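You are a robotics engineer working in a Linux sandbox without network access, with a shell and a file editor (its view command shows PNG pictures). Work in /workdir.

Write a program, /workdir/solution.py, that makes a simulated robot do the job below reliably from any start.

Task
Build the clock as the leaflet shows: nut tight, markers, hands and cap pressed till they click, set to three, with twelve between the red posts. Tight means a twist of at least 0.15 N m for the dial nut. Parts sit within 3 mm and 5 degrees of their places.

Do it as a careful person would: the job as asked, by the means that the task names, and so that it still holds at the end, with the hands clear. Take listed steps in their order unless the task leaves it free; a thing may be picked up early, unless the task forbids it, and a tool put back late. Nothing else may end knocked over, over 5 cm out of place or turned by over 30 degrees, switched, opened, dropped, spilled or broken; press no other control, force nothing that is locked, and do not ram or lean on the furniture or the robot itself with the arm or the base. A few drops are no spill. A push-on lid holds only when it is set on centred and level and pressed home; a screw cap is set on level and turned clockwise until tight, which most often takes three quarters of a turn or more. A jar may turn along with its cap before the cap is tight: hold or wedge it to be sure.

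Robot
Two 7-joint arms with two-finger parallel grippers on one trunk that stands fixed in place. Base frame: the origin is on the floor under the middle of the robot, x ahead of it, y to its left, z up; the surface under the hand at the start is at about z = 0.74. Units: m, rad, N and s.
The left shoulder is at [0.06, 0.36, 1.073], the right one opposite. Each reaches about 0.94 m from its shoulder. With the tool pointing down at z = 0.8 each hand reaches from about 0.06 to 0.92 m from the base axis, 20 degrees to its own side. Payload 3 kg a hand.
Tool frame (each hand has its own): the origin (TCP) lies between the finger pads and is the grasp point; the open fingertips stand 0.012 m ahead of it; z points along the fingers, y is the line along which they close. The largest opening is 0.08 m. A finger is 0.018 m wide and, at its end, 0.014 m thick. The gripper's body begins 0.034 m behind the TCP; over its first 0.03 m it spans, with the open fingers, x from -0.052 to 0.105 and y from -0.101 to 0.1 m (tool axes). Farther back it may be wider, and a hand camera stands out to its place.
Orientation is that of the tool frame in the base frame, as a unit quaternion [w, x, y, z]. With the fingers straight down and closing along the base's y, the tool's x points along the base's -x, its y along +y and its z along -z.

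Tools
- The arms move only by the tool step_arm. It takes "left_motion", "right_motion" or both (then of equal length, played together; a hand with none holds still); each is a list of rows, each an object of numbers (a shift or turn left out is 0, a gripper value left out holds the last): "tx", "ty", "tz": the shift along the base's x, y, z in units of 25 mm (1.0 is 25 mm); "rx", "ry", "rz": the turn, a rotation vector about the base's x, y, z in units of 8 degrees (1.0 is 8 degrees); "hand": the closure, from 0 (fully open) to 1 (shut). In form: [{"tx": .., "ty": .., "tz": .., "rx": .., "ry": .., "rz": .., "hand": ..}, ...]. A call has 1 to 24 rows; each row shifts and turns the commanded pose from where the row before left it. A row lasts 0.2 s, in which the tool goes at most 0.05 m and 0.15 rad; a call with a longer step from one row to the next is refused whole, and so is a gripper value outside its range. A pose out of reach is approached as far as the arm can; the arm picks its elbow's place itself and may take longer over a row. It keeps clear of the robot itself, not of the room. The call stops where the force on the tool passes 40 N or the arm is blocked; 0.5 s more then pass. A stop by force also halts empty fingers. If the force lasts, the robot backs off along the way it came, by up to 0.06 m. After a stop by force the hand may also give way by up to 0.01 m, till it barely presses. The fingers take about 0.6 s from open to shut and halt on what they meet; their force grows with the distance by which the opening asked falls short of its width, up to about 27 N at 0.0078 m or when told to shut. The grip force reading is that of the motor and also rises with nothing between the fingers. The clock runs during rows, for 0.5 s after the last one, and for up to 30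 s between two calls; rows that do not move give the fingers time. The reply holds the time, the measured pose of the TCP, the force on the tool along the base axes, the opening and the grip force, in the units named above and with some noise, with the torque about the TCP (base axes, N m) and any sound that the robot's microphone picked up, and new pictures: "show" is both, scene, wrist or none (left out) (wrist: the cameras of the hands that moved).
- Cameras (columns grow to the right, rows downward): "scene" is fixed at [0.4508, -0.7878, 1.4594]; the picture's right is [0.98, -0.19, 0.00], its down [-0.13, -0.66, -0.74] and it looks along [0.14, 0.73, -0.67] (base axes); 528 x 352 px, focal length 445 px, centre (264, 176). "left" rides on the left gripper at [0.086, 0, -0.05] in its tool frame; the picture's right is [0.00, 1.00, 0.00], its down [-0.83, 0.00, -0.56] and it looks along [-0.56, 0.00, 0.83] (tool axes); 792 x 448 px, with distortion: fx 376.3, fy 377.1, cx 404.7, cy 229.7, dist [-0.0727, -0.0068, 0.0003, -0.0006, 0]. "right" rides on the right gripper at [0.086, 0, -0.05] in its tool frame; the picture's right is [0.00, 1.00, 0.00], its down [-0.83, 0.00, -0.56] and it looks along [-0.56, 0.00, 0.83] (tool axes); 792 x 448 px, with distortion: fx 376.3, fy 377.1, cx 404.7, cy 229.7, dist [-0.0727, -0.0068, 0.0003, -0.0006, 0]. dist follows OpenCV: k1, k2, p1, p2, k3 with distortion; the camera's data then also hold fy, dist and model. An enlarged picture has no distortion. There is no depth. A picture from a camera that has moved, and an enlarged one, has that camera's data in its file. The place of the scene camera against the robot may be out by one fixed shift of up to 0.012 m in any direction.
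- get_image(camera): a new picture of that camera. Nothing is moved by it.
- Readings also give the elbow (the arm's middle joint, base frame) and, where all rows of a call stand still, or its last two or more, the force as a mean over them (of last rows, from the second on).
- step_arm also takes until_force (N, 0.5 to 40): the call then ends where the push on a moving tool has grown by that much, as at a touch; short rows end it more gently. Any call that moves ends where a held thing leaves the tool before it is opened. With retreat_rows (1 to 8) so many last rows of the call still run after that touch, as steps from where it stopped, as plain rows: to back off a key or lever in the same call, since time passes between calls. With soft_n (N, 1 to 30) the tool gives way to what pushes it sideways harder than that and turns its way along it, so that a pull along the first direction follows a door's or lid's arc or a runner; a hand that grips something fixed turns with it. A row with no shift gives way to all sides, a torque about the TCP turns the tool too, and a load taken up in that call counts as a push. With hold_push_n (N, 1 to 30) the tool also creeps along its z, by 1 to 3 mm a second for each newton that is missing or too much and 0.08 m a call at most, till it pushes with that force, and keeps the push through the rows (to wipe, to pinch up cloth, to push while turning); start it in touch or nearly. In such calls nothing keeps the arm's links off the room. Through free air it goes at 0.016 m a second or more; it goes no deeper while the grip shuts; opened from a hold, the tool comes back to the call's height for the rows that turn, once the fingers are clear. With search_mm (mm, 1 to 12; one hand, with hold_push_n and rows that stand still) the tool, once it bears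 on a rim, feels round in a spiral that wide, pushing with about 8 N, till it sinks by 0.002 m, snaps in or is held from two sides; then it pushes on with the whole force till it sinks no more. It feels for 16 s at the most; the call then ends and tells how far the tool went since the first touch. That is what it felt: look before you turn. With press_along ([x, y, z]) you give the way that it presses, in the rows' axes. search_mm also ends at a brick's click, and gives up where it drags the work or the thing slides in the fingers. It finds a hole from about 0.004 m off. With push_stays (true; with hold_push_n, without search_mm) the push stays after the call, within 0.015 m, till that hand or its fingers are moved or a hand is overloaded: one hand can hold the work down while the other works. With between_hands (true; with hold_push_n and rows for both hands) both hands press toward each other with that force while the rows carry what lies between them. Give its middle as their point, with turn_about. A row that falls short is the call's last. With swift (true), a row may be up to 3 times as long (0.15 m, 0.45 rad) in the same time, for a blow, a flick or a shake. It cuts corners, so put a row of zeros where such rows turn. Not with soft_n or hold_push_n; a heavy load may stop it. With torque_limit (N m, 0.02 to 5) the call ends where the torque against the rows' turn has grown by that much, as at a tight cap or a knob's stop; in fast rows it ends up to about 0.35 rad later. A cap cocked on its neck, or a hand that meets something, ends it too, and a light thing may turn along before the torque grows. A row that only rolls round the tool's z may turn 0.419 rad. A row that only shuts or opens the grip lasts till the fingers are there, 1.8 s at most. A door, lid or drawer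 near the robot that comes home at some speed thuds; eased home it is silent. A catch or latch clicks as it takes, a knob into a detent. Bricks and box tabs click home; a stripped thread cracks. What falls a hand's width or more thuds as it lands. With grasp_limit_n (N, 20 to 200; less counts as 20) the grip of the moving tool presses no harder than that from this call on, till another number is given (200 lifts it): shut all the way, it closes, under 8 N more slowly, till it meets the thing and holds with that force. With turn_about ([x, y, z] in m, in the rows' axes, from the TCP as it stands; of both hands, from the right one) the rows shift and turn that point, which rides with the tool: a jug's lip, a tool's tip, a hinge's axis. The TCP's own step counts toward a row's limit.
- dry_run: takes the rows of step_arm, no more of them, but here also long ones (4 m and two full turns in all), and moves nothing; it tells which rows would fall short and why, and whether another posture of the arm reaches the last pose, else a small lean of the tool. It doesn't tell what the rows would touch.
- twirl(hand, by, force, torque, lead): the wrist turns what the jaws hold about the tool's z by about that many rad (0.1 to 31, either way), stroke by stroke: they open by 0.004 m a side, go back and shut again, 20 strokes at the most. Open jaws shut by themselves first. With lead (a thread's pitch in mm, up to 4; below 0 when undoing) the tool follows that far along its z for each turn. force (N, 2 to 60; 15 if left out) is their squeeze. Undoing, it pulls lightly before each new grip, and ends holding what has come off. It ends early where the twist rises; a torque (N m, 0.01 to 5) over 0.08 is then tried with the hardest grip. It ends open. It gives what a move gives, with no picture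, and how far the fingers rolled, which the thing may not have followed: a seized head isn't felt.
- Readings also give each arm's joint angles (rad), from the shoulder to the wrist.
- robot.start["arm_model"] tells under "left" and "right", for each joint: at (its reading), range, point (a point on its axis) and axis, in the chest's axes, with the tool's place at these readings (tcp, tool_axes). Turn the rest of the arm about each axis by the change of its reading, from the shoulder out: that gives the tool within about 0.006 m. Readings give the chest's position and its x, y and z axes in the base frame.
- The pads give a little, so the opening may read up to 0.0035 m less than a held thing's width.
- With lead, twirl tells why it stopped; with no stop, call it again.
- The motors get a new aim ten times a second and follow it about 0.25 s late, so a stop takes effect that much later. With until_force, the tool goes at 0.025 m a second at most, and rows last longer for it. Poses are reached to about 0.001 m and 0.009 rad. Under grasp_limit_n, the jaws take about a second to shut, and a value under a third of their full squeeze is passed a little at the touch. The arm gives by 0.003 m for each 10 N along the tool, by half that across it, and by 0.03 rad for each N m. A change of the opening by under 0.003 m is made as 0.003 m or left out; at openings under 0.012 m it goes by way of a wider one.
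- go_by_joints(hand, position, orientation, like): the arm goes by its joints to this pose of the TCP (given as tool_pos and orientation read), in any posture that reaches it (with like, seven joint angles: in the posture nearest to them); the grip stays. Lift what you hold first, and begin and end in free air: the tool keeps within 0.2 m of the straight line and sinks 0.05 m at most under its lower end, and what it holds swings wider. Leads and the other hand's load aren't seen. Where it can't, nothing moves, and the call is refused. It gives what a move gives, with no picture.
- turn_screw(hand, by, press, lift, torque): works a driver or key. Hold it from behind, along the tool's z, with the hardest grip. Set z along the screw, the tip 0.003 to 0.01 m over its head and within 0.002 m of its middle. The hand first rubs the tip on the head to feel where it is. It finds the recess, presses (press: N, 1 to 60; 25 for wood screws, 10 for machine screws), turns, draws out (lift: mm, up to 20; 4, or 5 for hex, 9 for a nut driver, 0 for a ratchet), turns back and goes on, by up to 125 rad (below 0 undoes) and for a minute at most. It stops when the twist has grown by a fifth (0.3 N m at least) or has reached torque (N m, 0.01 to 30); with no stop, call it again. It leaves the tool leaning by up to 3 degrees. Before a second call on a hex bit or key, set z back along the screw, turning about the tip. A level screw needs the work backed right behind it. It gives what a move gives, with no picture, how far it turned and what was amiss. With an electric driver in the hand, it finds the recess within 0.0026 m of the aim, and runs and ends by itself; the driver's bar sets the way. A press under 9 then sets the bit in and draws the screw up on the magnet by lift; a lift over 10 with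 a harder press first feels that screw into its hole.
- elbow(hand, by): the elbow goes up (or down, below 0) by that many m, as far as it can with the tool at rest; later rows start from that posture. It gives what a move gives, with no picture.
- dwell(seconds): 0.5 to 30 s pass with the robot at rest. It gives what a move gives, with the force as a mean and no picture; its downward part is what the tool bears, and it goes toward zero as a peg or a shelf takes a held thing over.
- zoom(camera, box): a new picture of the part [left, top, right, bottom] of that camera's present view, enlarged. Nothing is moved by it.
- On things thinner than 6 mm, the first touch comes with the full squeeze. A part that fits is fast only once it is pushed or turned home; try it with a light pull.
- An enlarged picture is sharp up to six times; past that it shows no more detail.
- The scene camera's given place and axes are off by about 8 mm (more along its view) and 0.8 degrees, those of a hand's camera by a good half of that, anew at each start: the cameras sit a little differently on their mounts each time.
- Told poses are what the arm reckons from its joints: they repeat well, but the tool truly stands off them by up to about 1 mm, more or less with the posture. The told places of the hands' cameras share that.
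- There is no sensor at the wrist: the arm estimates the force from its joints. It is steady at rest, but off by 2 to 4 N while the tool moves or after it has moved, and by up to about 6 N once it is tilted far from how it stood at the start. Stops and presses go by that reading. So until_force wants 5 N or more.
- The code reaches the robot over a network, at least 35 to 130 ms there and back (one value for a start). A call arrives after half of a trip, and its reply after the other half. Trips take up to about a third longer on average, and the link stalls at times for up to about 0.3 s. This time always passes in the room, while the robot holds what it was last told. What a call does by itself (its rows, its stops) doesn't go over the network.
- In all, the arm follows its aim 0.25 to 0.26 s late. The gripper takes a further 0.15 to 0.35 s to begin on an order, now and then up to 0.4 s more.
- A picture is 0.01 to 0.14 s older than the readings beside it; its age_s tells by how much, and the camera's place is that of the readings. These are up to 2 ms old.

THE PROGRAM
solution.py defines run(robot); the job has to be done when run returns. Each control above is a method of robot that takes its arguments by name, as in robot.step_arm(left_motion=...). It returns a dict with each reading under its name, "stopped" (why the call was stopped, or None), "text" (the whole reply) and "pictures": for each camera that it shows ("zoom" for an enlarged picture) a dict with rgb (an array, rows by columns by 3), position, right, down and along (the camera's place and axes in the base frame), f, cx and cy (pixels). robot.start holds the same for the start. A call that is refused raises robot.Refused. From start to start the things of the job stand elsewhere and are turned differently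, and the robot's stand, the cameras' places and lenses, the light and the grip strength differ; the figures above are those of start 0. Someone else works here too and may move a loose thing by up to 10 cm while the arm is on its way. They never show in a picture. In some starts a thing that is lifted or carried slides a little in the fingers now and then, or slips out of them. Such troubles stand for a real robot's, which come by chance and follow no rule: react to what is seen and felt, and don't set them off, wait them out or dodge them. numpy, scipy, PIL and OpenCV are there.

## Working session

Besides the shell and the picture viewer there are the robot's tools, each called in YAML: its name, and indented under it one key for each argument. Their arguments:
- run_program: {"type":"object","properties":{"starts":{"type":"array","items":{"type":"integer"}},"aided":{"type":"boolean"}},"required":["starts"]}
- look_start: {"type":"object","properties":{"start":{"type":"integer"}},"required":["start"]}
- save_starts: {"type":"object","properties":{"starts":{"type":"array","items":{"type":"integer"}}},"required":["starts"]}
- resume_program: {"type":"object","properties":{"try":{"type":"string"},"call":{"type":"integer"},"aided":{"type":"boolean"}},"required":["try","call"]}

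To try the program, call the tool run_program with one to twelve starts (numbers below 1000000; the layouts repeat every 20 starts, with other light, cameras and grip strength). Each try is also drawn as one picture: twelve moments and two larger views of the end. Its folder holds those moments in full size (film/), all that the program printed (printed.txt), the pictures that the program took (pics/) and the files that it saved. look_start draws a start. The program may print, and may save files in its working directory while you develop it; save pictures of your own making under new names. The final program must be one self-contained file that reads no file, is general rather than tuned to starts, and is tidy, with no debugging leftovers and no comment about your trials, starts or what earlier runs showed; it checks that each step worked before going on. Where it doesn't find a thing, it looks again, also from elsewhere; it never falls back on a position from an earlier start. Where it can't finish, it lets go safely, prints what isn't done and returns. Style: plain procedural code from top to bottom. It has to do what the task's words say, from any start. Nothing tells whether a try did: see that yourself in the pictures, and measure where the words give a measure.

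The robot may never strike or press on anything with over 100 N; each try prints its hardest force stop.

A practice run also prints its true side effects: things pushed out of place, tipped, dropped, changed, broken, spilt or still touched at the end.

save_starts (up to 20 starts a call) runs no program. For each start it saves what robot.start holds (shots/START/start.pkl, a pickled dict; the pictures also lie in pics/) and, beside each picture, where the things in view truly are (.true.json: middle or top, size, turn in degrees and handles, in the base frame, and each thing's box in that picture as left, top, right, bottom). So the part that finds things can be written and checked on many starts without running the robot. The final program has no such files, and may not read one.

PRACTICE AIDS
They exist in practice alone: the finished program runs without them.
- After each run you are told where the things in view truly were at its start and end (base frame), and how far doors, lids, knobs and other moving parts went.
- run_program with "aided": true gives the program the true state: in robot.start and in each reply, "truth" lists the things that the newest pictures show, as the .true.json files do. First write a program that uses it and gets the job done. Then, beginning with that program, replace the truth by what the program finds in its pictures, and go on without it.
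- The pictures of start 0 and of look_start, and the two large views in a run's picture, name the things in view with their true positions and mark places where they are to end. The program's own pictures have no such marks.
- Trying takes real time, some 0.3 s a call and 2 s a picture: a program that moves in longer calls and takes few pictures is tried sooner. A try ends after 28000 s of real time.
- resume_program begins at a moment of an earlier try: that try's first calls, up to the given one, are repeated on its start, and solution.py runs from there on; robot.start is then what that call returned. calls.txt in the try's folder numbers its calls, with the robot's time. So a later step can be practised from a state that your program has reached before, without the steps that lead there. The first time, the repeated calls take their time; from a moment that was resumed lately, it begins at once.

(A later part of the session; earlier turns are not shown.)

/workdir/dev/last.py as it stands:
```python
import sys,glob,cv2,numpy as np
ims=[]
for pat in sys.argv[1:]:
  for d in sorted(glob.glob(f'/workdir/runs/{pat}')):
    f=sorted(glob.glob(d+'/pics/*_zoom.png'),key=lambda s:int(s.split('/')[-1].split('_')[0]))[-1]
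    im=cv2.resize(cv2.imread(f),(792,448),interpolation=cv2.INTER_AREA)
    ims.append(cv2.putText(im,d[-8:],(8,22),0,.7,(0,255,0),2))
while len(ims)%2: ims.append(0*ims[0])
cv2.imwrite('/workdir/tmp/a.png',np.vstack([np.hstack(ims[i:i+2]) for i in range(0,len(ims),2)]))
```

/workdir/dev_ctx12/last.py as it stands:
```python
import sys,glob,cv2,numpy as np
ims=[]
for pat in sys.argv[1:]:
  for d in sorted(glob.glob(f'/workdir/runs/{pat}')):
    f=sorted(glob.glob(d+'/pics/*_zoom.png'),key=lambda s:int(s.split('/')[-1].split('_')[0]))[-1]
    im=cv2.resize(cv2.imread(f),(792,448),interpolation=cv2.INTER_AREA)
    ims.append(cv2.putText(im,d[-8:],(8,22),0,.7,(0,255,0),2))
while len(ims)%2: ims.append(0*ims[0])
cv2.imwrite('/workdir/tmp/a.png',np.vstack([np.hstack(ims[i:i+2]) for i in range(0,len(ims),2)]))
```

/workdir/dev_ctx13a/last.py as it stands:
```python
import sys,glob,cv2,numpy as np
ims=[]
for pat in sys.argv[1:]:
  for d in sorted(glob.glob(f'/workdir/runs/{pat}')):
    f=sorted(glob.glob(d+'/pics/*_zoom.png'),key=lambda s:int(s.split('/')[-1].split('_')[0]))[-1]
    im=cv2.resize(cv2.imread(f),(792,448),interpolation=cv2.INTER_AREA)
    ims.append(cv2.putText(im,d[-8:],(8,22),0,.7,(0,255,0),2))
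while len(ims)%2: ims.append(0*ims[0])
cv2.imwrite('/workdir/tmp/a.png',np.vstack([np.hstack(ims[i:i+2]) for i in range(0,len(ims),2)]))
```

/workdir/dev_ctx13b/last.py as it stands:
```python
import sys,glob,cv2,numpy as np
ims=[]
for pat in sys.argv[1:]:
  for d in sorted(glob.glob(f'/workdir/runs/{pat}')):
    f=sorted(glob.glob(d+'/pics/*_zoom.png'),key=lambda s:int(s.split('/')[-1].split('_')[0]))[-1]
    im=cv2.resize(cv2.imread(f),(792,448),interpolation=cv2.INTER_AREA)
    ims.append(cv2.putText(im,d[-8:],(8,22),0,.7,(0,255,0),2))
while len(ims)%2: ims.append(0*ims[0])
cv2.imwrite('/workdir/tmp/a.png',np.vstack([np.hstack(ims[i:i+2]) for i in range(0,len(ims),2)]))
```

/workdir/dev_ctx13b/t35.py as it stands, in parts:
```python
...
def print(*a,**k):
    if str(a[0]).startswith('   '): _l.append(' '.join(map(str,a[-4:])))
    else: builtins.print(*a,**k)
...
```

View /workdir/tmp/a.png

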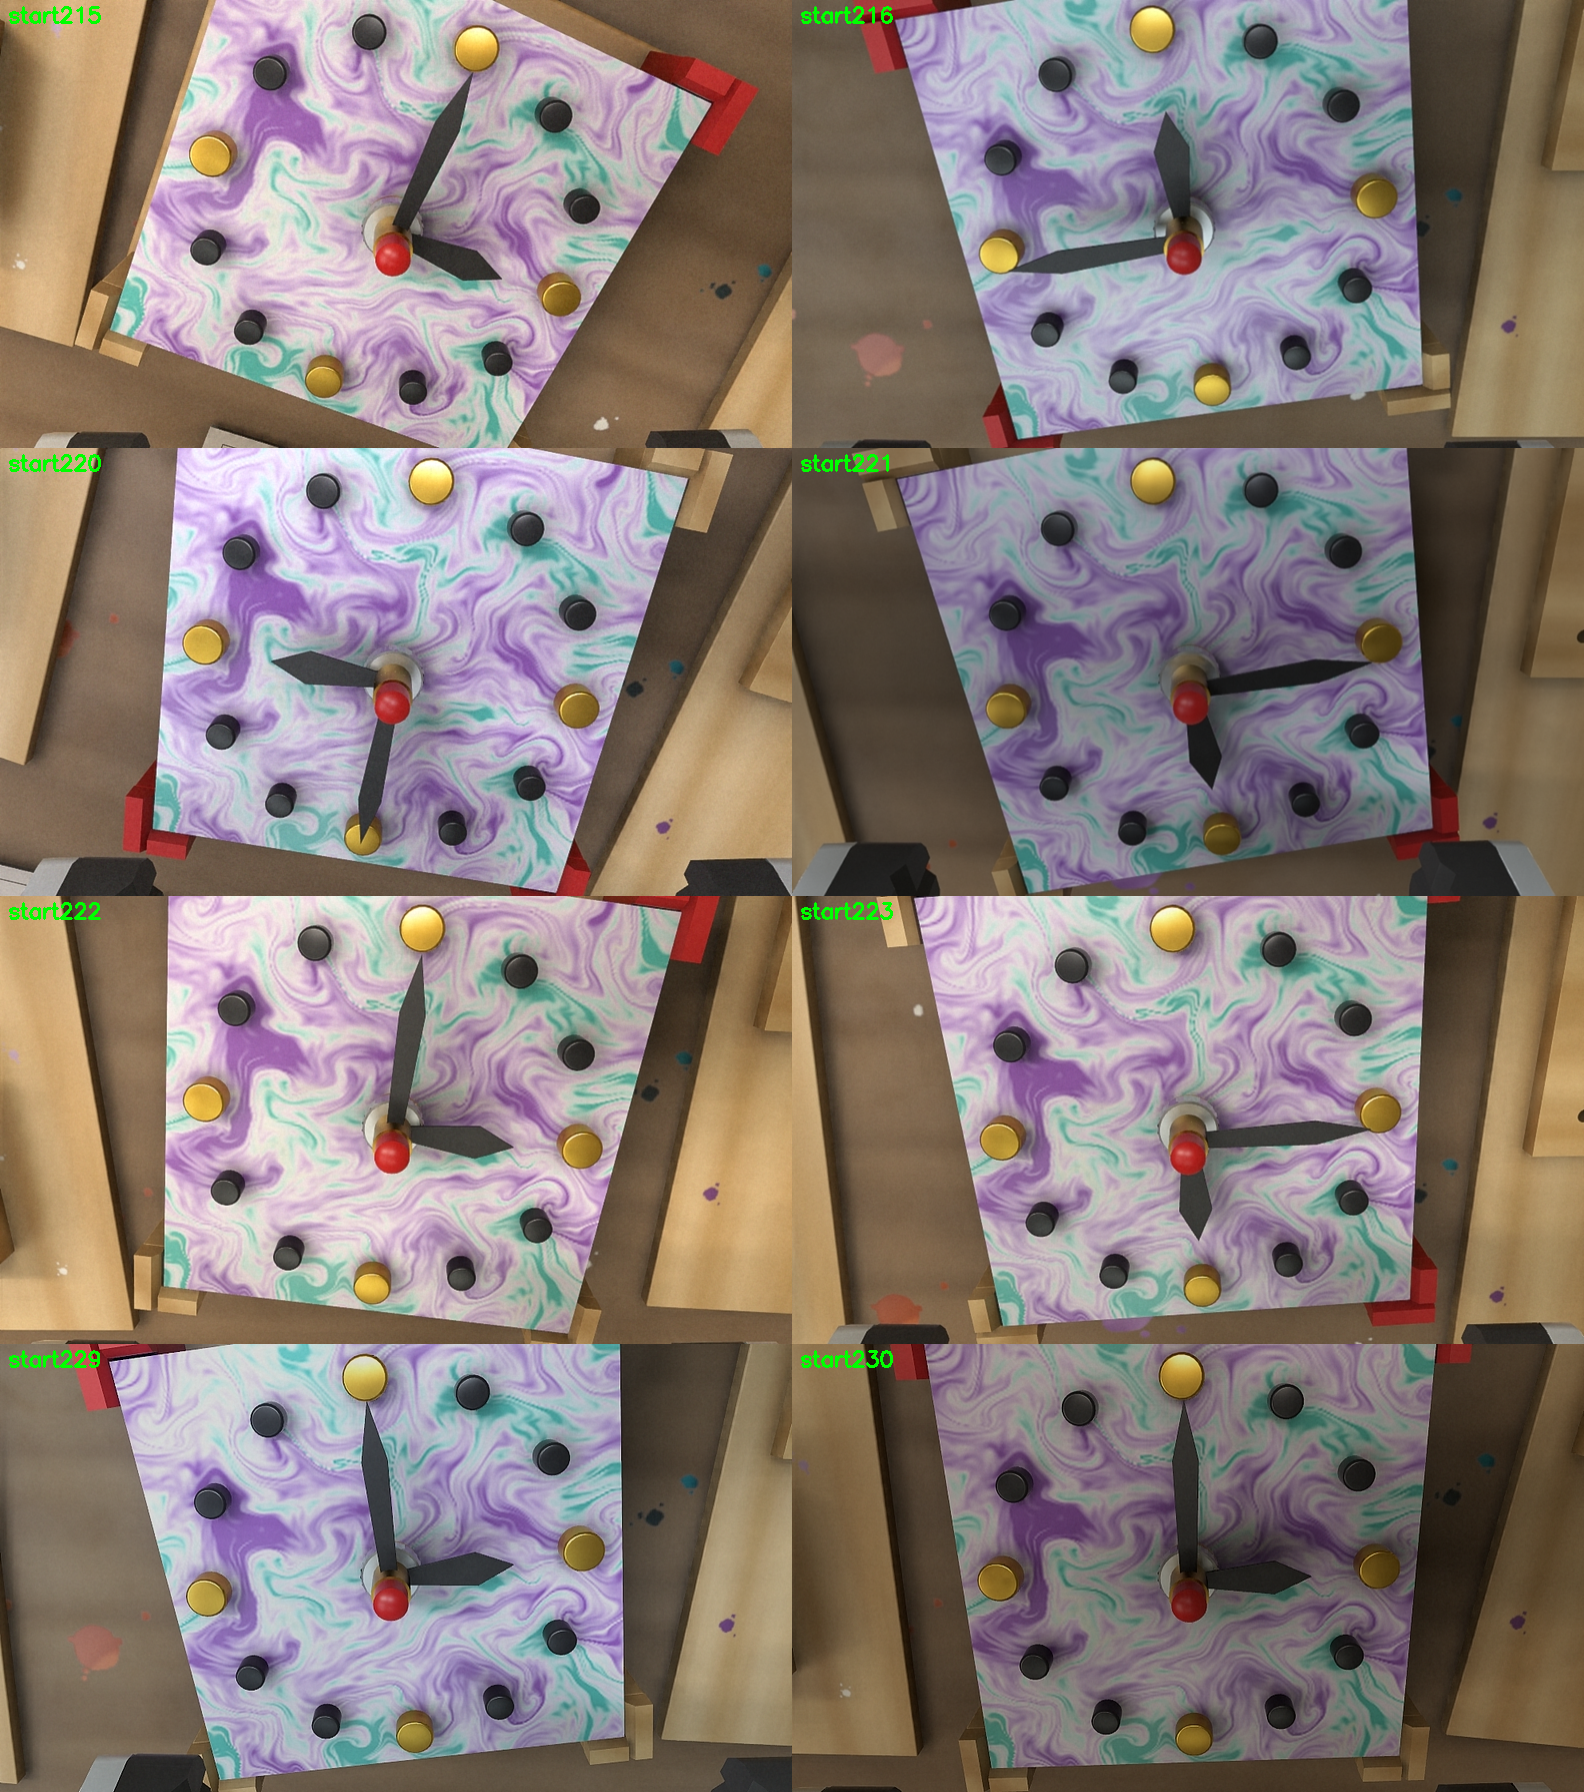

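run_program:
  starts: [231,232,233,237,238,239,244,246]

```text
start 231: the program ran to its end; ended at 1117 s after 764 calls; force stops 0; side effects: none; picture: runs/081_start231/film.png
truly, at the start (base frame, m): clock cradle middle [0.619, -0.106, 0.772], turned -2.0 degrees; clock movement middle [0.489, -0.32, 0.779], turned -10.0 degrees; rubber washer middle [0.599, 0.205, 0.758], turned -88.0 degrees; poured panel middle [0.629, -0.403, 0.792], turned -100.0 degrees; brass washer middle [0.601, 0.151, 0.757], turned -88.0 degrees; dial nut middle [0.603, 0.096, 0.753], turned -88.0 degrees; large marker middle [0.444, 0.199, 0.761], turned -88.0 degrees; small marker middle [0.488, 0.201, 0.761], turned -88.0 degrees; small marker middle [0.49, 0.155, 0.761], turned -88.0 degrees; large marker middle [0.446, 0.153, 0.761], turned -88.0 degrees; small marker middle [0.491, 0.109, 0.761], turned -88.0 degrees; small marker middle [0.493, 0.063, 0.761], turned -88.0 degrees; large marker middle [0.447, 0.107, 0.761], turned -88.0 degrees; small marker middle [0.532, 0.202, 0.761], turned -88.0 degrees; small marker middle [0.534, 0.156, 0.761], turned -88.0 degrees; large marker middle [0.449, 0.061, 0.761], turned -88.0 degrees
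truly, at the end (base frame, m): clock cradle middle [0.619, -0.106, 0.772], turned -2.0 degrees; clock movement middle [0.62, -0.097, 0.804], turned -2.0 degrees; rubber washer middle [0.62, -0.107, 0.792], turned -90.0 degrees; poured panel middle [0.619, -0.106, 0.797], turned -92.0 degrees; brass washer middle [0.62, -0.106, 0.801], turned 11.0 degrees; dial nut middle [0.619, -0.107, 0.807], turned -158.0 degrees; large marker middle [0.692, -0.108, 0.802], turned -87.0 degrees; small marker middle [0.581, -0.168, 0.802], turned -88.0 degrees; small marker middle [0.557, -0.068, 0.802], turned -88.0 degrees; large marker middle [0.546, -0.104, 0.802], turned -88.0 degrees; small marker middle [0.585, -0.042, 0.802], turned -88.0 degrees; small marker middle [0.684, -0.071, 0.802], turned -88.0 degrees; large marker middle [0.622, -0.033, 0.802], turned -88.0 degrees; small marker middle [0.681, -0.144, 0.802], turned -88.0 degrees; small marker middle [0.658, -0.044, 0.802], turned -88.0 degrees; large marker middle [0.617, -0.179, 0.802], turned -87.0 degrees
The hour hand is 0.5 degrees off 3.
The minute hand is 0.8 degrees off 12.
The clock is built and set to three.

start 232: the program ran to its end; ended at 1077 s after 733 calls; force stops 0; side effects: none; picture: runs/081_start232/film.png
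truly, at the start (base frame, m): clock cradle middle [0.592, -0.118, 0.772], turned -174.0 degrees; clock movement middle [0.438, -0.507, 0.77], turned -91.0 degrees; rubber washer middle [0.616, 0.2, 0.758], turned -94.0 degrees; poured panel middle [0.63, -0.365, 0.792], turned -90.0 degrees; brass washer middle [0.612, 0.146, 0.757], turned -94.0 degrees; dial nut middle [0.608, 0.091, 0.753], turned -94.0 degrees; large marker middle [0.461, 0.211, 0.761], turned -94.0 degrees; small marker middle [0.505, 0.208, 0.761], turned -94.0 degrees; small marker middle [0.502, 0.162, 0.761], turned -94.0 degrees; large marker middle [0.458, 0.165, 0.761], turned -94.0 degrees; small marker middle [0.498, 0.116, 0.761], turned -94.0 degrees; small marker middle [0.495, 0.07, 0.761], turned -94.0 degrees; large marker middle [0.454, 0.119, 0.761], turned -94.0 degrees; small marker middle [0.549, 0.205, 0.761], turned -94.0 degrees; small marker middle [0.546, 0.159, 0.761], turned -94.0 degrees; large marker middle [0.451, 0.073, 0.761], turned -94.0 degrees
truly, at the end (base frame, m): clock cradle middle [0.592, -0.119, 0.772], turned -174.0 degrees; rubber washer middle [0.593, -0.119, 0.792], turned -97.0 degrees; poured panel middle [0.593, -0.119, 0.797], turned -84.0 degrees; brass washer middle [0.593, -0.119, 0.801], turned -97.0 degrees; dial nut middle [0.593, -0.119, 0.807], turned -87.0 degrees; large marker middle [0.665, -0.111, 0.802], turned -95.0 degrees; small marker middle [0.55, -0.059, 0.802], turned -94.0 degrees; small marker middle [0.534, -0.161, 0.802], turned -95.0 degrees; large marker middle [0.6, -0.191, 0.802], turned -94.0 degrees; small marker middle [0.526, -0.089, 0.802], turned -95.0 degrees; small marker middle [0.563, -0.185, 0.802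], turned -64.0 degrees; large marker middle [0.52, -0.126, 0.802], turned -95.0 degrees; small marker middle [0.659, -0.148, 0.802], turned -94.0 degrees; small marker middle [0.636, -0.178, 0.802], turned -95.0 degrees; large marker middle [0.585, -0.046, 0.802], turned -94.0 degrees; small marker middle [0.623, -0.052, 0.802], turned -94.0 degrees
The hour hand is 0.4 degrees off 3.
The minute hand is 0.8 degrees off 12.
The clock is built and set to three.

start 233: the program ran to its end; ended at 1139 s after 785 calls; force stops 0; side effects: none; picture: runs/081_start233/film.png
truly, at the start (base frame, m): clock cradle middle [0.585, -0.086, 0.772], turned -89.0 degrees; clock movement middle [0.442, -0.317, 0.779], turned -46.0 degrees; rubber washer middle [0.61, 0.214, 0.758], turned -90.0 degrees; poured panel middle [0.63, -0.365, 0.792], turned -90.0 degrees; brass washer middle [0.61, 0.16, 0.757], turned -90.0 degrees; dial nut middle [0.625, 0.101, 0.753], turned 153.0 degrees; large marker middle [0.455, 0.214, 0.761], turned -90.0 degrees; small marker middle [0.499, 0.214, 0.761], turned -90.0 degrees; small marker middle [0.499, 0.168, 0.761], turned -90.0 degrees; large marker middle [0.455, 0.168, 0.761], turned -90.0 degrees; small marker middle [0.499, 0.122, 0.761], turned -90.0 degrees; small marker middle [0.499, 0.076, 0.761], turned -90.0 degrees; large marker middle [0.455, 0.122, 0.761], turned -90.0 degrees; small marker middle [0.543, 0.214, 0.761], turned -90.0 degrees; small marker middle [0.543, 0.168, 0.761], turned -90.0 degrees; large marker middle [0.455, 0.076, 0.761], turned -90.0 degrees
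truly, at the end (base frame, m): clock cradle middle [0.58, -0.087, 0.772], turned -89.0 degrees; clock movement middle [0.589, -0.087, 0.804], turned -89.0 degrees; rubber washer middle [0.58, -0.087, 0.792], turned -76.0 degrees; poured panel middle [0.58, -0.087, 0.797], turned -88.0 degrees; brass washer middle [0.58, -0.087, 0.801], turned 44.0 degrees; dial nut middle [0.58, -0.087, 0.807], turned -170.0 degrees; large marker middle [0.653, -0.085, 0.802], turned -90.0 degrees; small marker middle [0.644, -0.122, 0.802], turned -89.0 degrees; small marker middle [0.642, -0.049, 0.802], turned -89.0 degrees; large marker middle [0.578, -0.014, 0.802], turned -89.0 degrees; small marker middle [0.516, -0.052, 0.802], turned -90.0 degrees; small marker middle [0.518, -0.125, 0.802], turned -44.0 degrees; large marker middle [0.582, -0.16, 0.802], turned -89.0 degrees; small marker middle [0.618, -0.149, 0.802], turned -88.0 degrees; small marker middle [0.545, -0.151, 0.802], turned -89.0 degrees; large marker middle [0.507, -0.089, 0.802], turned -74.0 degrees
The hour hand is 0.6 degrees off 3.
The minute hand is 1.2 degrees off 12.
The clock is built and set to three.

start 237: the program ran to its end; ended at 1168 s after 819 calls; force stops 3, the hardest at 40 N; side effects: none; picture: runs/081_start237/film.png
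truly, at the start (base frame, m): clock cradle middle [0.627, 0.01, 0.772], turned -89.0 degrees; clock movement middle [0.462, -0.237, 0.779], turned -77.0 degrees; rubber washer middle [0.61, 0.314, 0.758], turned -90.0 degrees; poured panel middle [0.632, -0.258, 0.792], turned -77.0 degrees; brass washer middle [0.61, 0.26, 0.757], turned -90.0 degrees; dial nut middle [0.61, 0.205, 0.753], turned -90.0 degrees; large marker middle [0.455, 0.314, 0.761], turned -90.0 degrees; small marker middle [0.499, 0.314, 0.761], turned -90.0 degrees; small marker middle [0.499, 0.268, 0.761], turned -90.0 degrees; large marker middle [0.455, 0.268, 0.761], turned -90.0 degrees; small marker middle [0.499, 0.222, 0.761], turned -90.0 degrees; small marker middle [0.499, 0.176, 0.761], turned -90.0 degrees; large marker middle [0.455, 0.222, 0.761], turned -90.0 degrees; small marker middle [0.543, 0.314, 0.761], turned -90.0 degrees; small marker middle [0.543, 0.268, 0.761], turned -90.0 degrees; large marker middle [0.455, 0.176, 0.761], turned -90.0 degrees
truly, at the end (base frame, m): clock cradle middle [0.628, 0.01, 0.772], turned -89.0 degrees; rubber washer middle [0.627, 0.01, 0.792], turned -94.0 degrees; poured panel middle [0.627, 0.009, 0.797], turned -89.0 degrees; brass washer middle [0.628, 0.01, 0.801], turned 55.0 degrees; dial nut middle [0.627, 0.009, 0.807], turned -157.0 degrees; large marker middle [0.554, 0.009, 0.802], turned -96.0 degrees; small marker middle [0.59, 0.072, 0.802], turned -91.0 degrees; small marker middle [0.564, -0.028, 0.802], turned -90.0 degrees; large marker middle [0.626, 0.082, 0.802], turned -90.0 degrees; small marker middle [0.563, 0.045, 0.802], turned -92.0 degrees; small marker middle [0.691, -0.027, 0.802], turned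 -90.0 degrees; large marker middle [0.7, 0.01, 0.802], turned -91.0 degrees; small marker middle [0.664, -0.054, 0.802], turned -90.0 degrees; small marker middle [0.663, 0.073, 0.802], turned -90.0 degrees; large marker middle [0.628, -0.064, 0.802], turned -93.0 degrees; small marker middle [0.69, 0.046, 0.802], turned -91.0 degrees
The hour hand is 0.9 degrees off 3.
The minute hand is 1.4 degrees off 12.
The clock is built and set to three.

start 238: the program ran to its end; ended at 1143 s after 747 calls; force stops 0; side effects: none; picture: runs/081_start238/film.png
truly, at the start (base frame, m): clock cradle middle [0.572, -0.076, 0.772], turned 103.0 degrees; clock movement middle [0.439, -0.326, 0.779], turned -21.0 degrees; rubber washer middle [0.622, 0.247, 0.758], turned -91.0 degrees; poured panel middle [0.633, -0.341, 0.792], turned -81.0 degrees; brass washer middle [0.621, 0.193, 0.757], turned -91.0 degrees; dial nut middle [0.62, 0.138, 0.753], turned -91.0 degrees; large marker middle [0.467, 0.25, 0.761], turned -91.0 degrees; small marker middle [0.511, 0.249, 0.761], turned -91.0 degrees; small marker middle [0.51, 0.203, 0.761], turned -91.0 degrees; large marker middle [0.466, 0.204, 0.761], turned -91.0 degrees; small marker middle [0.509, 0.157, 0.761], turned -91.0 degrees; small marker middle [0.508, 0.111, 0.761], turned -91.0 degrees; large marker middle [0.465, 0.158, 0.761], turned -91.0 degrees; small marker middle [0.555, 0.248, 0.761], turned -91.0 degrees; small marker middle [0.554, 0.202, 0.761], turned -91.0 degrees; large marker middle [0.464, 0.112, 0.761], turned -91.0 degrees
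truly, at the end (base frame, m): clock cradle middle [0.567, -0.077, 0.772], turned 103.0 degrees; clock movement middle [0.558, -0.079, 0.804], turned 103.0 degrees; rubber washer middle [0.568, -0.077, 0.792], turned -94.0 degrees; poured panel middle [0.567, -0.077, 0.797], turned -77.0 degrees; brass washer middle [0.567, -0.077, 0.801], turned -92.0 degrees; dial nut middle [0.567, -0.077, 0.807], turned -97.0 degrees; large marker middle [0.638, -0.061, 0.802], turned -92.0 degrees; small marker middle [0.621, -0.028, 0.802], turned -92.0 degrees; small marker middle [0.589, -0.007, 0.802], turned -90.0 degrees; large marker middle [0.583, -0.148, 0.802], turned -92.0 degrees; small marker middle [0.518, -0.023, 0.802], turned -91.0 degrees; small marker middle [0.498, -0.055, 0.802], turned -61.0 degrees; large marker middle [0.496, -0.093, 0.802], turned -92.0 degrees; small marker middle [0.545, -0.147, 0.802], turned -91.0 degrees; small marker middle [0.637, -0.099, 0.802], turned -92.0 degrees; large marker middle [0.551, -0.006, 0.802], turned -77.0 degrees
The hour hand is 0.6 degrees off 3.
The minute hand is 1.6 degrees off 12.
The clock is built and set to three.

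start 239: the program ran to its end; ended at 1171 s after 776 calls; force stops 0; side effects: none; picture: runs/081_start239/film.png
truly, at the start (base frame, m): clock cradle middle [0.49, -0.11, 0.772], turned -90.0 degrees; clock movement middle [0.345, -0.303, 0.779], turned -4.0 degrees; rubber washer middle [0.533, 0.217, 0.758], turned -91.0 degrees; poured panel middle [0.534, -0.396, 0.792], turned -96.0 degrees; brass washer middle [0.532, 0.163, 0.757], turned -91.0 degrees; dial nut middle [0.532, 0.108, 0.753], turned -91.0 degrees; small marker middle [0.422, 0.218, 0.761], turned -91.0 degrees; small marker middle [0.422, 0.172, 0.761], turned -91.0 degrees; large marker middle [0.378, 0.173, 0.761], turned -91.0 degrees; small marker middle [0.421, 0.126, 0.761], turned -91.0 degrees; small marker middle [0.42, 0.08, 0.761], turned -91.0 degrees; large marker middle [0.377, 0.127, 0.761], turned -91.0 degrees; small marker middle [0.466, 0.218, 0.761], turned -91.0 degrees; small marker middle [0.466, 0.172, 0.761], turned -91.0 degrees; large marker middle [0.376, 0.081, 0.761], turned -91.0 degrees; small marker middle [0.465, 0.126, 0.761], turned -91.0 degrees
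truly, at the end (base frame, m): clock cradle middle [0.49, -0.11, 0.772], turned -90.0 degrees; rubber washer middle [0.491, -0.111, 0.792], turned -95.0 degrees; poured panel middle [0.49, -0.109, 0.797], turned -90.0 degrees; brass washer middle [0.49, -0.11, 0.801], turned -91.0 degrees; dial nut middle [0.49, -0.11, 0.807], turned -137.0 degrees; large marker middle [0.417, -0.109, 0.802], turned -91.0 degrees; small marker middle [0.427, -0.072, 0.802], turned -91.0 degrees; small marker middle [0.454, -0.046, 0.802], turned -91.0 degrees; large marker middle [0.563, -0.11, 0.802], turned -91.0 degrees; small marker middle [0.553, -0.073, 0.802], turned -91.0 degrees; small marker middle [0.453, -0.172, 0.802], turned -46.0 degrees; large marker middle [0.489, -0.182, 0.802], turned -91.0 degrees; small marker middle [0.526, -0.173, 0.802], turned -91.0 degrees; small marker middle [0.553, -0.146, 0.802], turned -91.0 degrees; large marker middle [0.49, -0.036, 0.802], turned -76.0 degrees; small marker middle [0.426, -0.145, 0.802], turned -91.0 degrees
The hour hand is 0.9 degrees off 3.
The minute hand is 0.7 degrees off 12.
The clock is built and set to three.

start 244: the program ran to its end; ended at 1228 s after 811 calls; force stops 1, the hardest at 40 N; side effects: none; picture: runs/081_start244/film.png
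truly, at the start (base frame, m): clock cradle middle [0.678, -0.002, 0.772], turned -9.0 degrees; clock movement middle [0.453, -0.184, 0.776], turned 49.0 degrees; rubber washer middle [0.66, 0.314, 0.758], turned -90.0 degrees; poured panel middle [0.685, -0.246, 0.792], turned -88.0 degrees; brass washer middle [0.66, 0.26, 0.757], turned -90.0 degrees; dial nut middle [0.66, 0.205, 0.753], turned -90.0 degrees; large marker middle [0.505, 0.314, 0.761], turned -90.0 degrees; small marker middle [0.549, 0.314, 0.761], turned -90.0 degrees; small marker middle [0.549, 0.268, 0.761], turned -90.0 degrees; large marker middle [0.505, 0.268, 0.761], turned -90.0 degrees; small marker middle [0.549, 0.222, 0.761], turned -90.0 degrees; small marker middle [0.549, 0.176, 0.761], turned -90.0 degrees; large marker middle [0.505, 0.222, 0.761], turned -90.0 degrees; small marker middle [0.593, 0.314, 0.761], turned -90.0 degrees; small marker middle [0.593, 0.268, 0.761], turned -90.0 degrees; large marker middle [0.505, 0.176, 0.761], turned -90.0 degrees
truly, at the end (base frame, m): clock cradle middle [0.675, -0.003, 0.772], turned -10.0 degrees; rubber washer middle [0.675, -0.003, 0.792], turned -94.0 degrees; poured panel middle [0.674, -0.002, 0.797], turned -100.0 degrees; brass washer middle [0.675, -0.003, 0.801], turned -91.0 degrees; dial nut middle [0.675, -0.003, 0.807], turned -141.0 degrees; large marker middle [0.662, -0.074, 0.802], turned -90.0 degrees; small marker middle [0.743, 0.023, 0.802], turned -91.0 degrees; small marker middle [0.628, -0.059, 0.802], turned -90.0 degrees; large marker middle [0.746, -0.015, 0.802], turned -91.0 degrees; small marker middle [0.606, -0.028, 0.802], turned -91.0 degrees; small marker middle [0.618, 0.044, 0.802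], turned -90.0 degrees; large marker middle [0.687, 0.07, 0.802], turned -91.0 degrees; small marker middle [0.7, -0.071, 0.802], turned -90.0 degrees; small marker middle [0.731, -0.049, 0.802], turned -91.0 degrees; large marker middle [0.602, 0.01, 0.802], turned -90.0 degrees; small marker middle [0.649, 0.066, 0.802], turned -90.0 degrees
The hour hand is 0.2 degrees off 3.
The minute hand is 0.6 degrees off 12.
The clock is built and set to three.

start 246: the program ran to its end; ended at 1127 s after 739 calls; force stops 0; side effects: none; picture: runs/081_start246/film.png
truly, at the start (base frame, m): clock cradle middle [0.517, -0.105, 0.772], turned 169.0 degrees; clock movement middle [0.373, -0.293, 0.779], turned -98.0 degrees; rubber washer middle [0.51, 0.214, 0.758], turned -90.0 degrees; poured panel middle [0.523, -0.375, 0.792], turned -98.0 degrees; brass washer middle [0.51, 0.16, 0.757], turned -90.0 degrees; dial nut middle [0.51, 0.105, 0.753], turned -90.0 degrees; large marker middle [0.355, 0.214, 0.761], turned -90.0 degrees; small marker middle [0.399, 0.214, 0.761], turned -90.0 degrees; small marker middle [0.399, 0.168, 0.761], turned -90.0 degrees; large marker middle [0.355, 0.168, 0.761], turned -90.0 degrees; small marker middle [0.399, 0.122, 0.761], turned -90.0 degrees; small marker middle [0.399, 0.076, 0.761], turned -90.0 degrees; large marker middle [0.355, 0.122, 0.761], turned -90.0 degrees; small marker middle [0.443, 0.214, 0.761], turned -90.0 degrees; small marker middle [0.443, 0.168, 0.761], turned -90.0 degrees; large marker middle [0.355, 0.076, 0.761], turned -90.0 degrees
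truly, at the end (base frame, m): clock cradle middle [0.517, -0.106, 0.772], turned 170.0 degrees; rubber washer middle [0.517, -0.106, 0.792], turned -92.0 degrees; poured panel middle [0.517, -0.106, 0.797], turned -100.0 degrees; brass washer middle [0.517, -0.107, 0.801], turned -120.0 degrees; dial nut middle [0.517, -0.106, 0.807], turned -125.0 degrees; large marker middle [0.589, -0.119, 0.802], turned -90.0 degrees; small marker middle [0.461, -0.059, 0.802], turned -115.0 degrees; small marker middle [0.492, -0.038, 0.802], turned -90.0 degrees; large marker middle [0.445, -0.093, 0.802], turned -90.0 degrees; small marker middle [0.585, -0.082, 0.802], turned -90.0 degrees; small marker middle [0.47, -0.162, 0.802], turned -90.0 degrees; large marker middle [0.504, -0.178, 0.802], turned -90.0 degrees; small marker middle [0.541, -0.175, 0.802], turned -90.0 degrees; small marker middle [0.572, -0.153, 0.802], turned -90.0 degrees; large marker middle [0.53, -0.034, 0.802], turned -90.0 degrees; small marker middle [0.448, -0.131, 0.802], turned -90.0 degrees
The hour hand is 0.9 degrees off 3.
The minute hand is 1.5 degrees off 12.
The clock is built and set to three.
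```

```bash
cd /workdir; python3 dev/last.py '081_*'; cmp solution.py tmp/final_v3.py && echo same; head -30 runs/081_start237/calls.txt | cut -c1-150; grep -n -i -B1 -A1 "stop" runs/081_start237/calls.txt | head -30
```

```text
same
1 1.5 s go_by_joints
2 3.2 s step_arm
3 4.3 s dwell
4 4.3 s zoom
5 4.5 s zoom
6 4.6 s zoom
7 4.7 s zoom
8 6.5 s step_arm
9 9.1 s go_by_joints
10 10.1 s dwell
11 10.1 s zoom
12 11.5 s step_arm
13 13.8 s go_by_joints
14 14.9 s dwell
15 14.9 s zoom
16 16.5 s step_arm
17 17.5 s dwell
18 17.6 s zoom
19 19.1 s step_arm
20 21.7 s go_by_joints
21 22.7 s dwell
22 22.8 s zoom
23 24.3 s step_arm
24 27.0 s go_by_joints
25 28.1 s dwell
26 28.1 s zoom
27 34.5 s go_by_joints
28 36.9 s step_arm
29 39.0 s step_arm
30 40.0 s dwell
```

View /workdir/tmp/a.png

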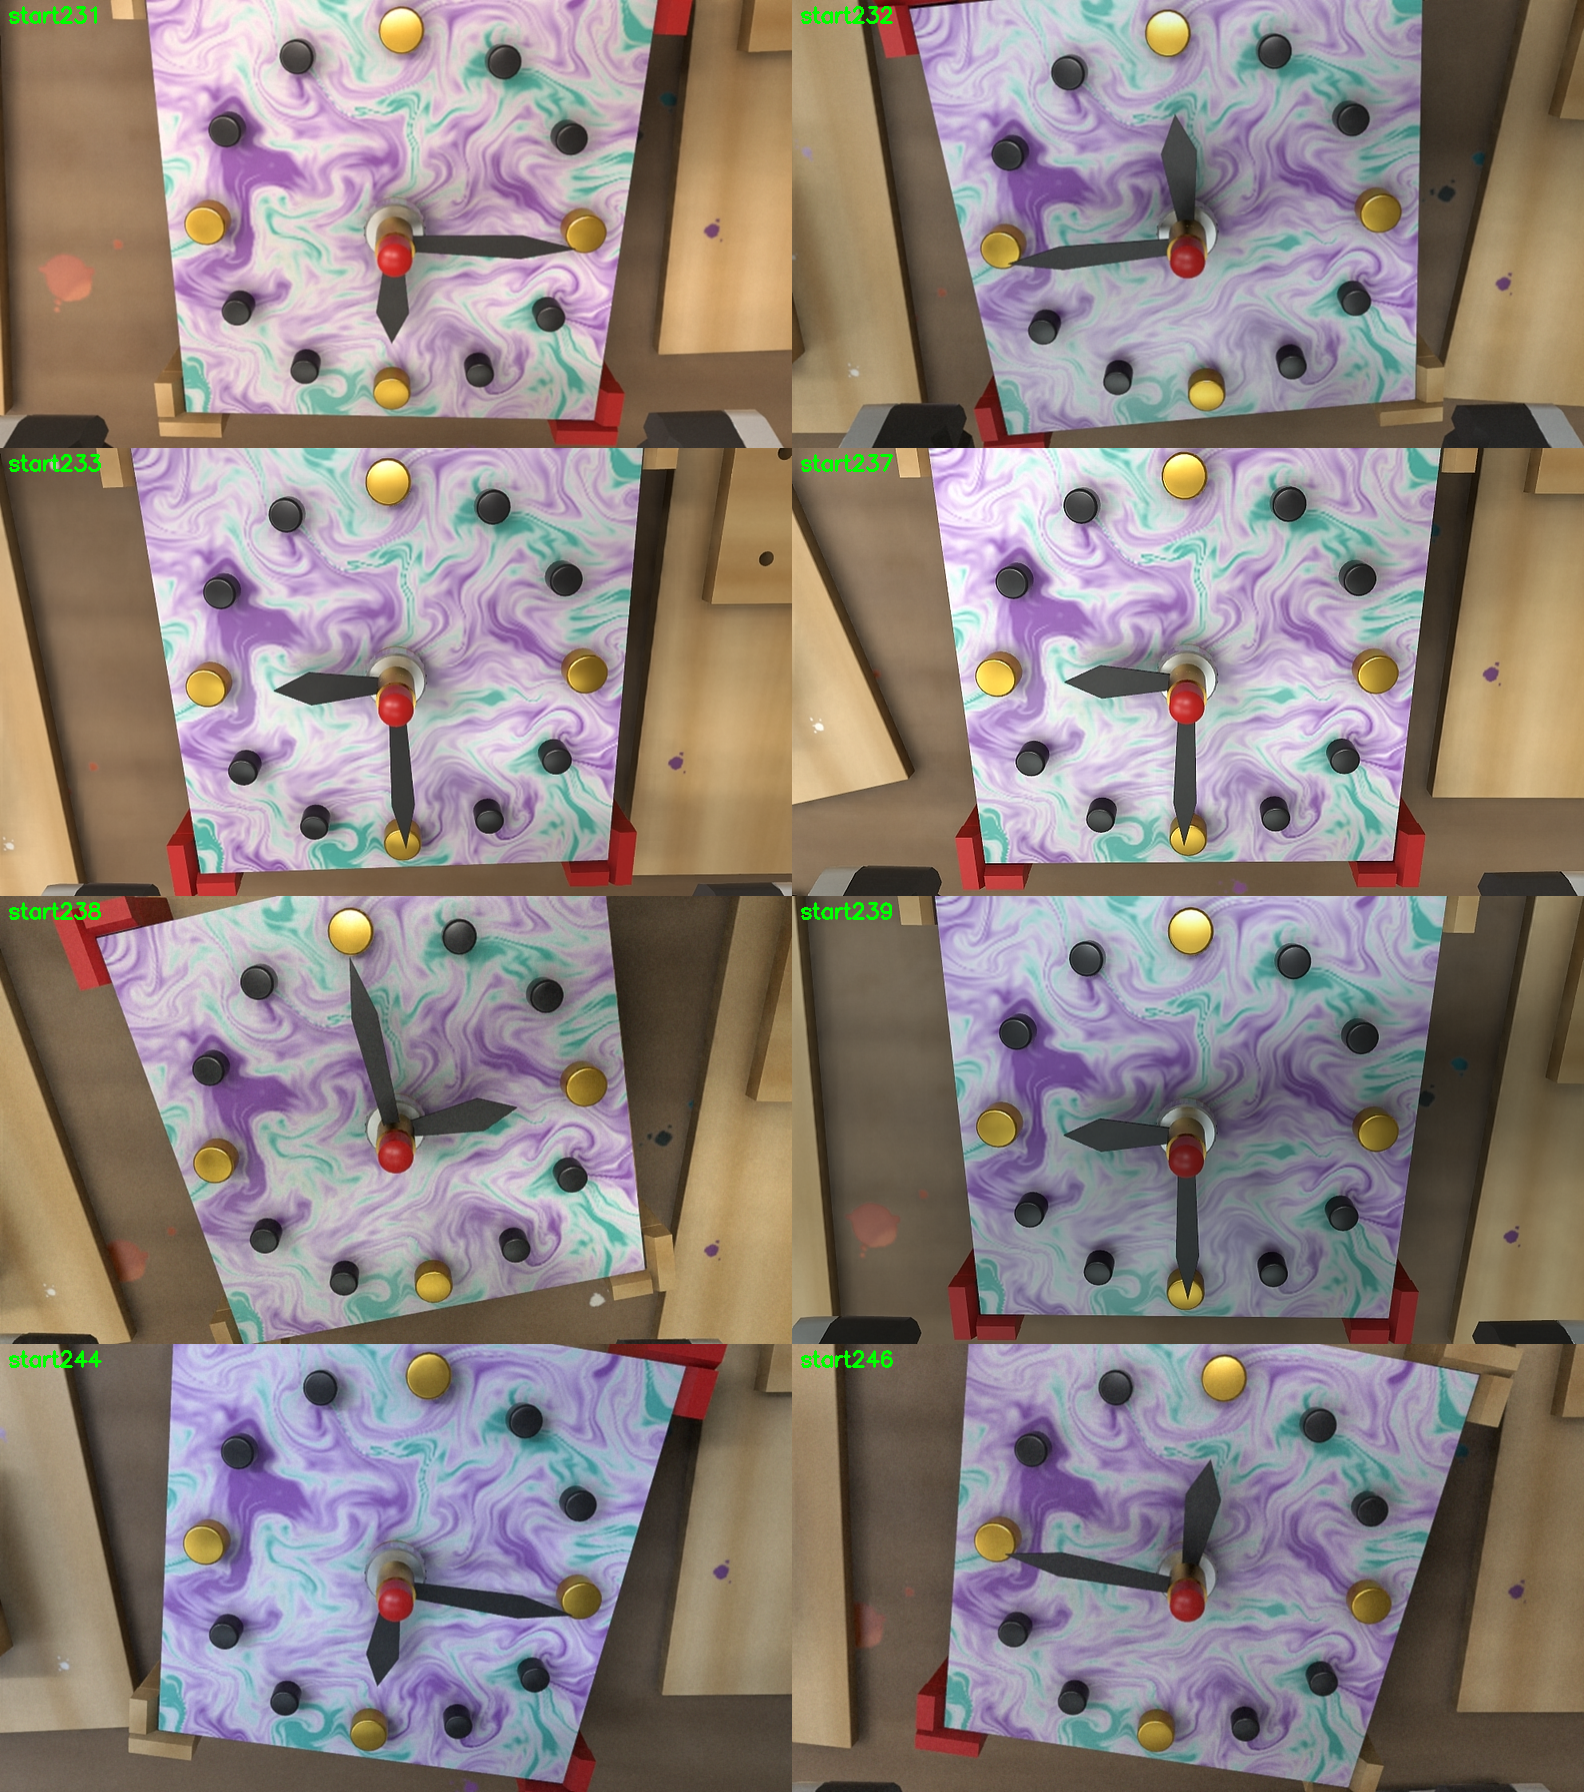

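```bash
cd /workdir; ls tmp | head -80 | tr '\n' ' '; ls runs | head -12 | tr '\n' ' '; ls *.md notes* 2>/dev/null; find . -iname "*leaf*" | head
```

```text
a.png all_scene.png b.png cal.txt e.py e1.py e2.py e3.py e4.py e5.py e6.py e7.py exp.py final.py final_try.py final_v1.py final_v2.py final_v3.py main.py mounts.pkl o0.txt o1.txt res.pkl solution_leaf.py tints.pkl x.py 024_start0 024_start3 024_start6 024_start9 025_start26 025_start3 025_start9 026_start21 026_start22 026_start24 026_start25 026_start27 NOTES.md
./tmp/solution_leaf.py
./runs/048_start80/leaf1.png
./runs/048_start80/leaf0.png
```

```bash
cd /workdir; python3 -c "
from PIL import Image
for f in ('leaf0','leaf1'): print(Image.open('runs/048_start80/'+f+'.png').size)"
```

```text
(1663, 940)
(1663, 940)
```

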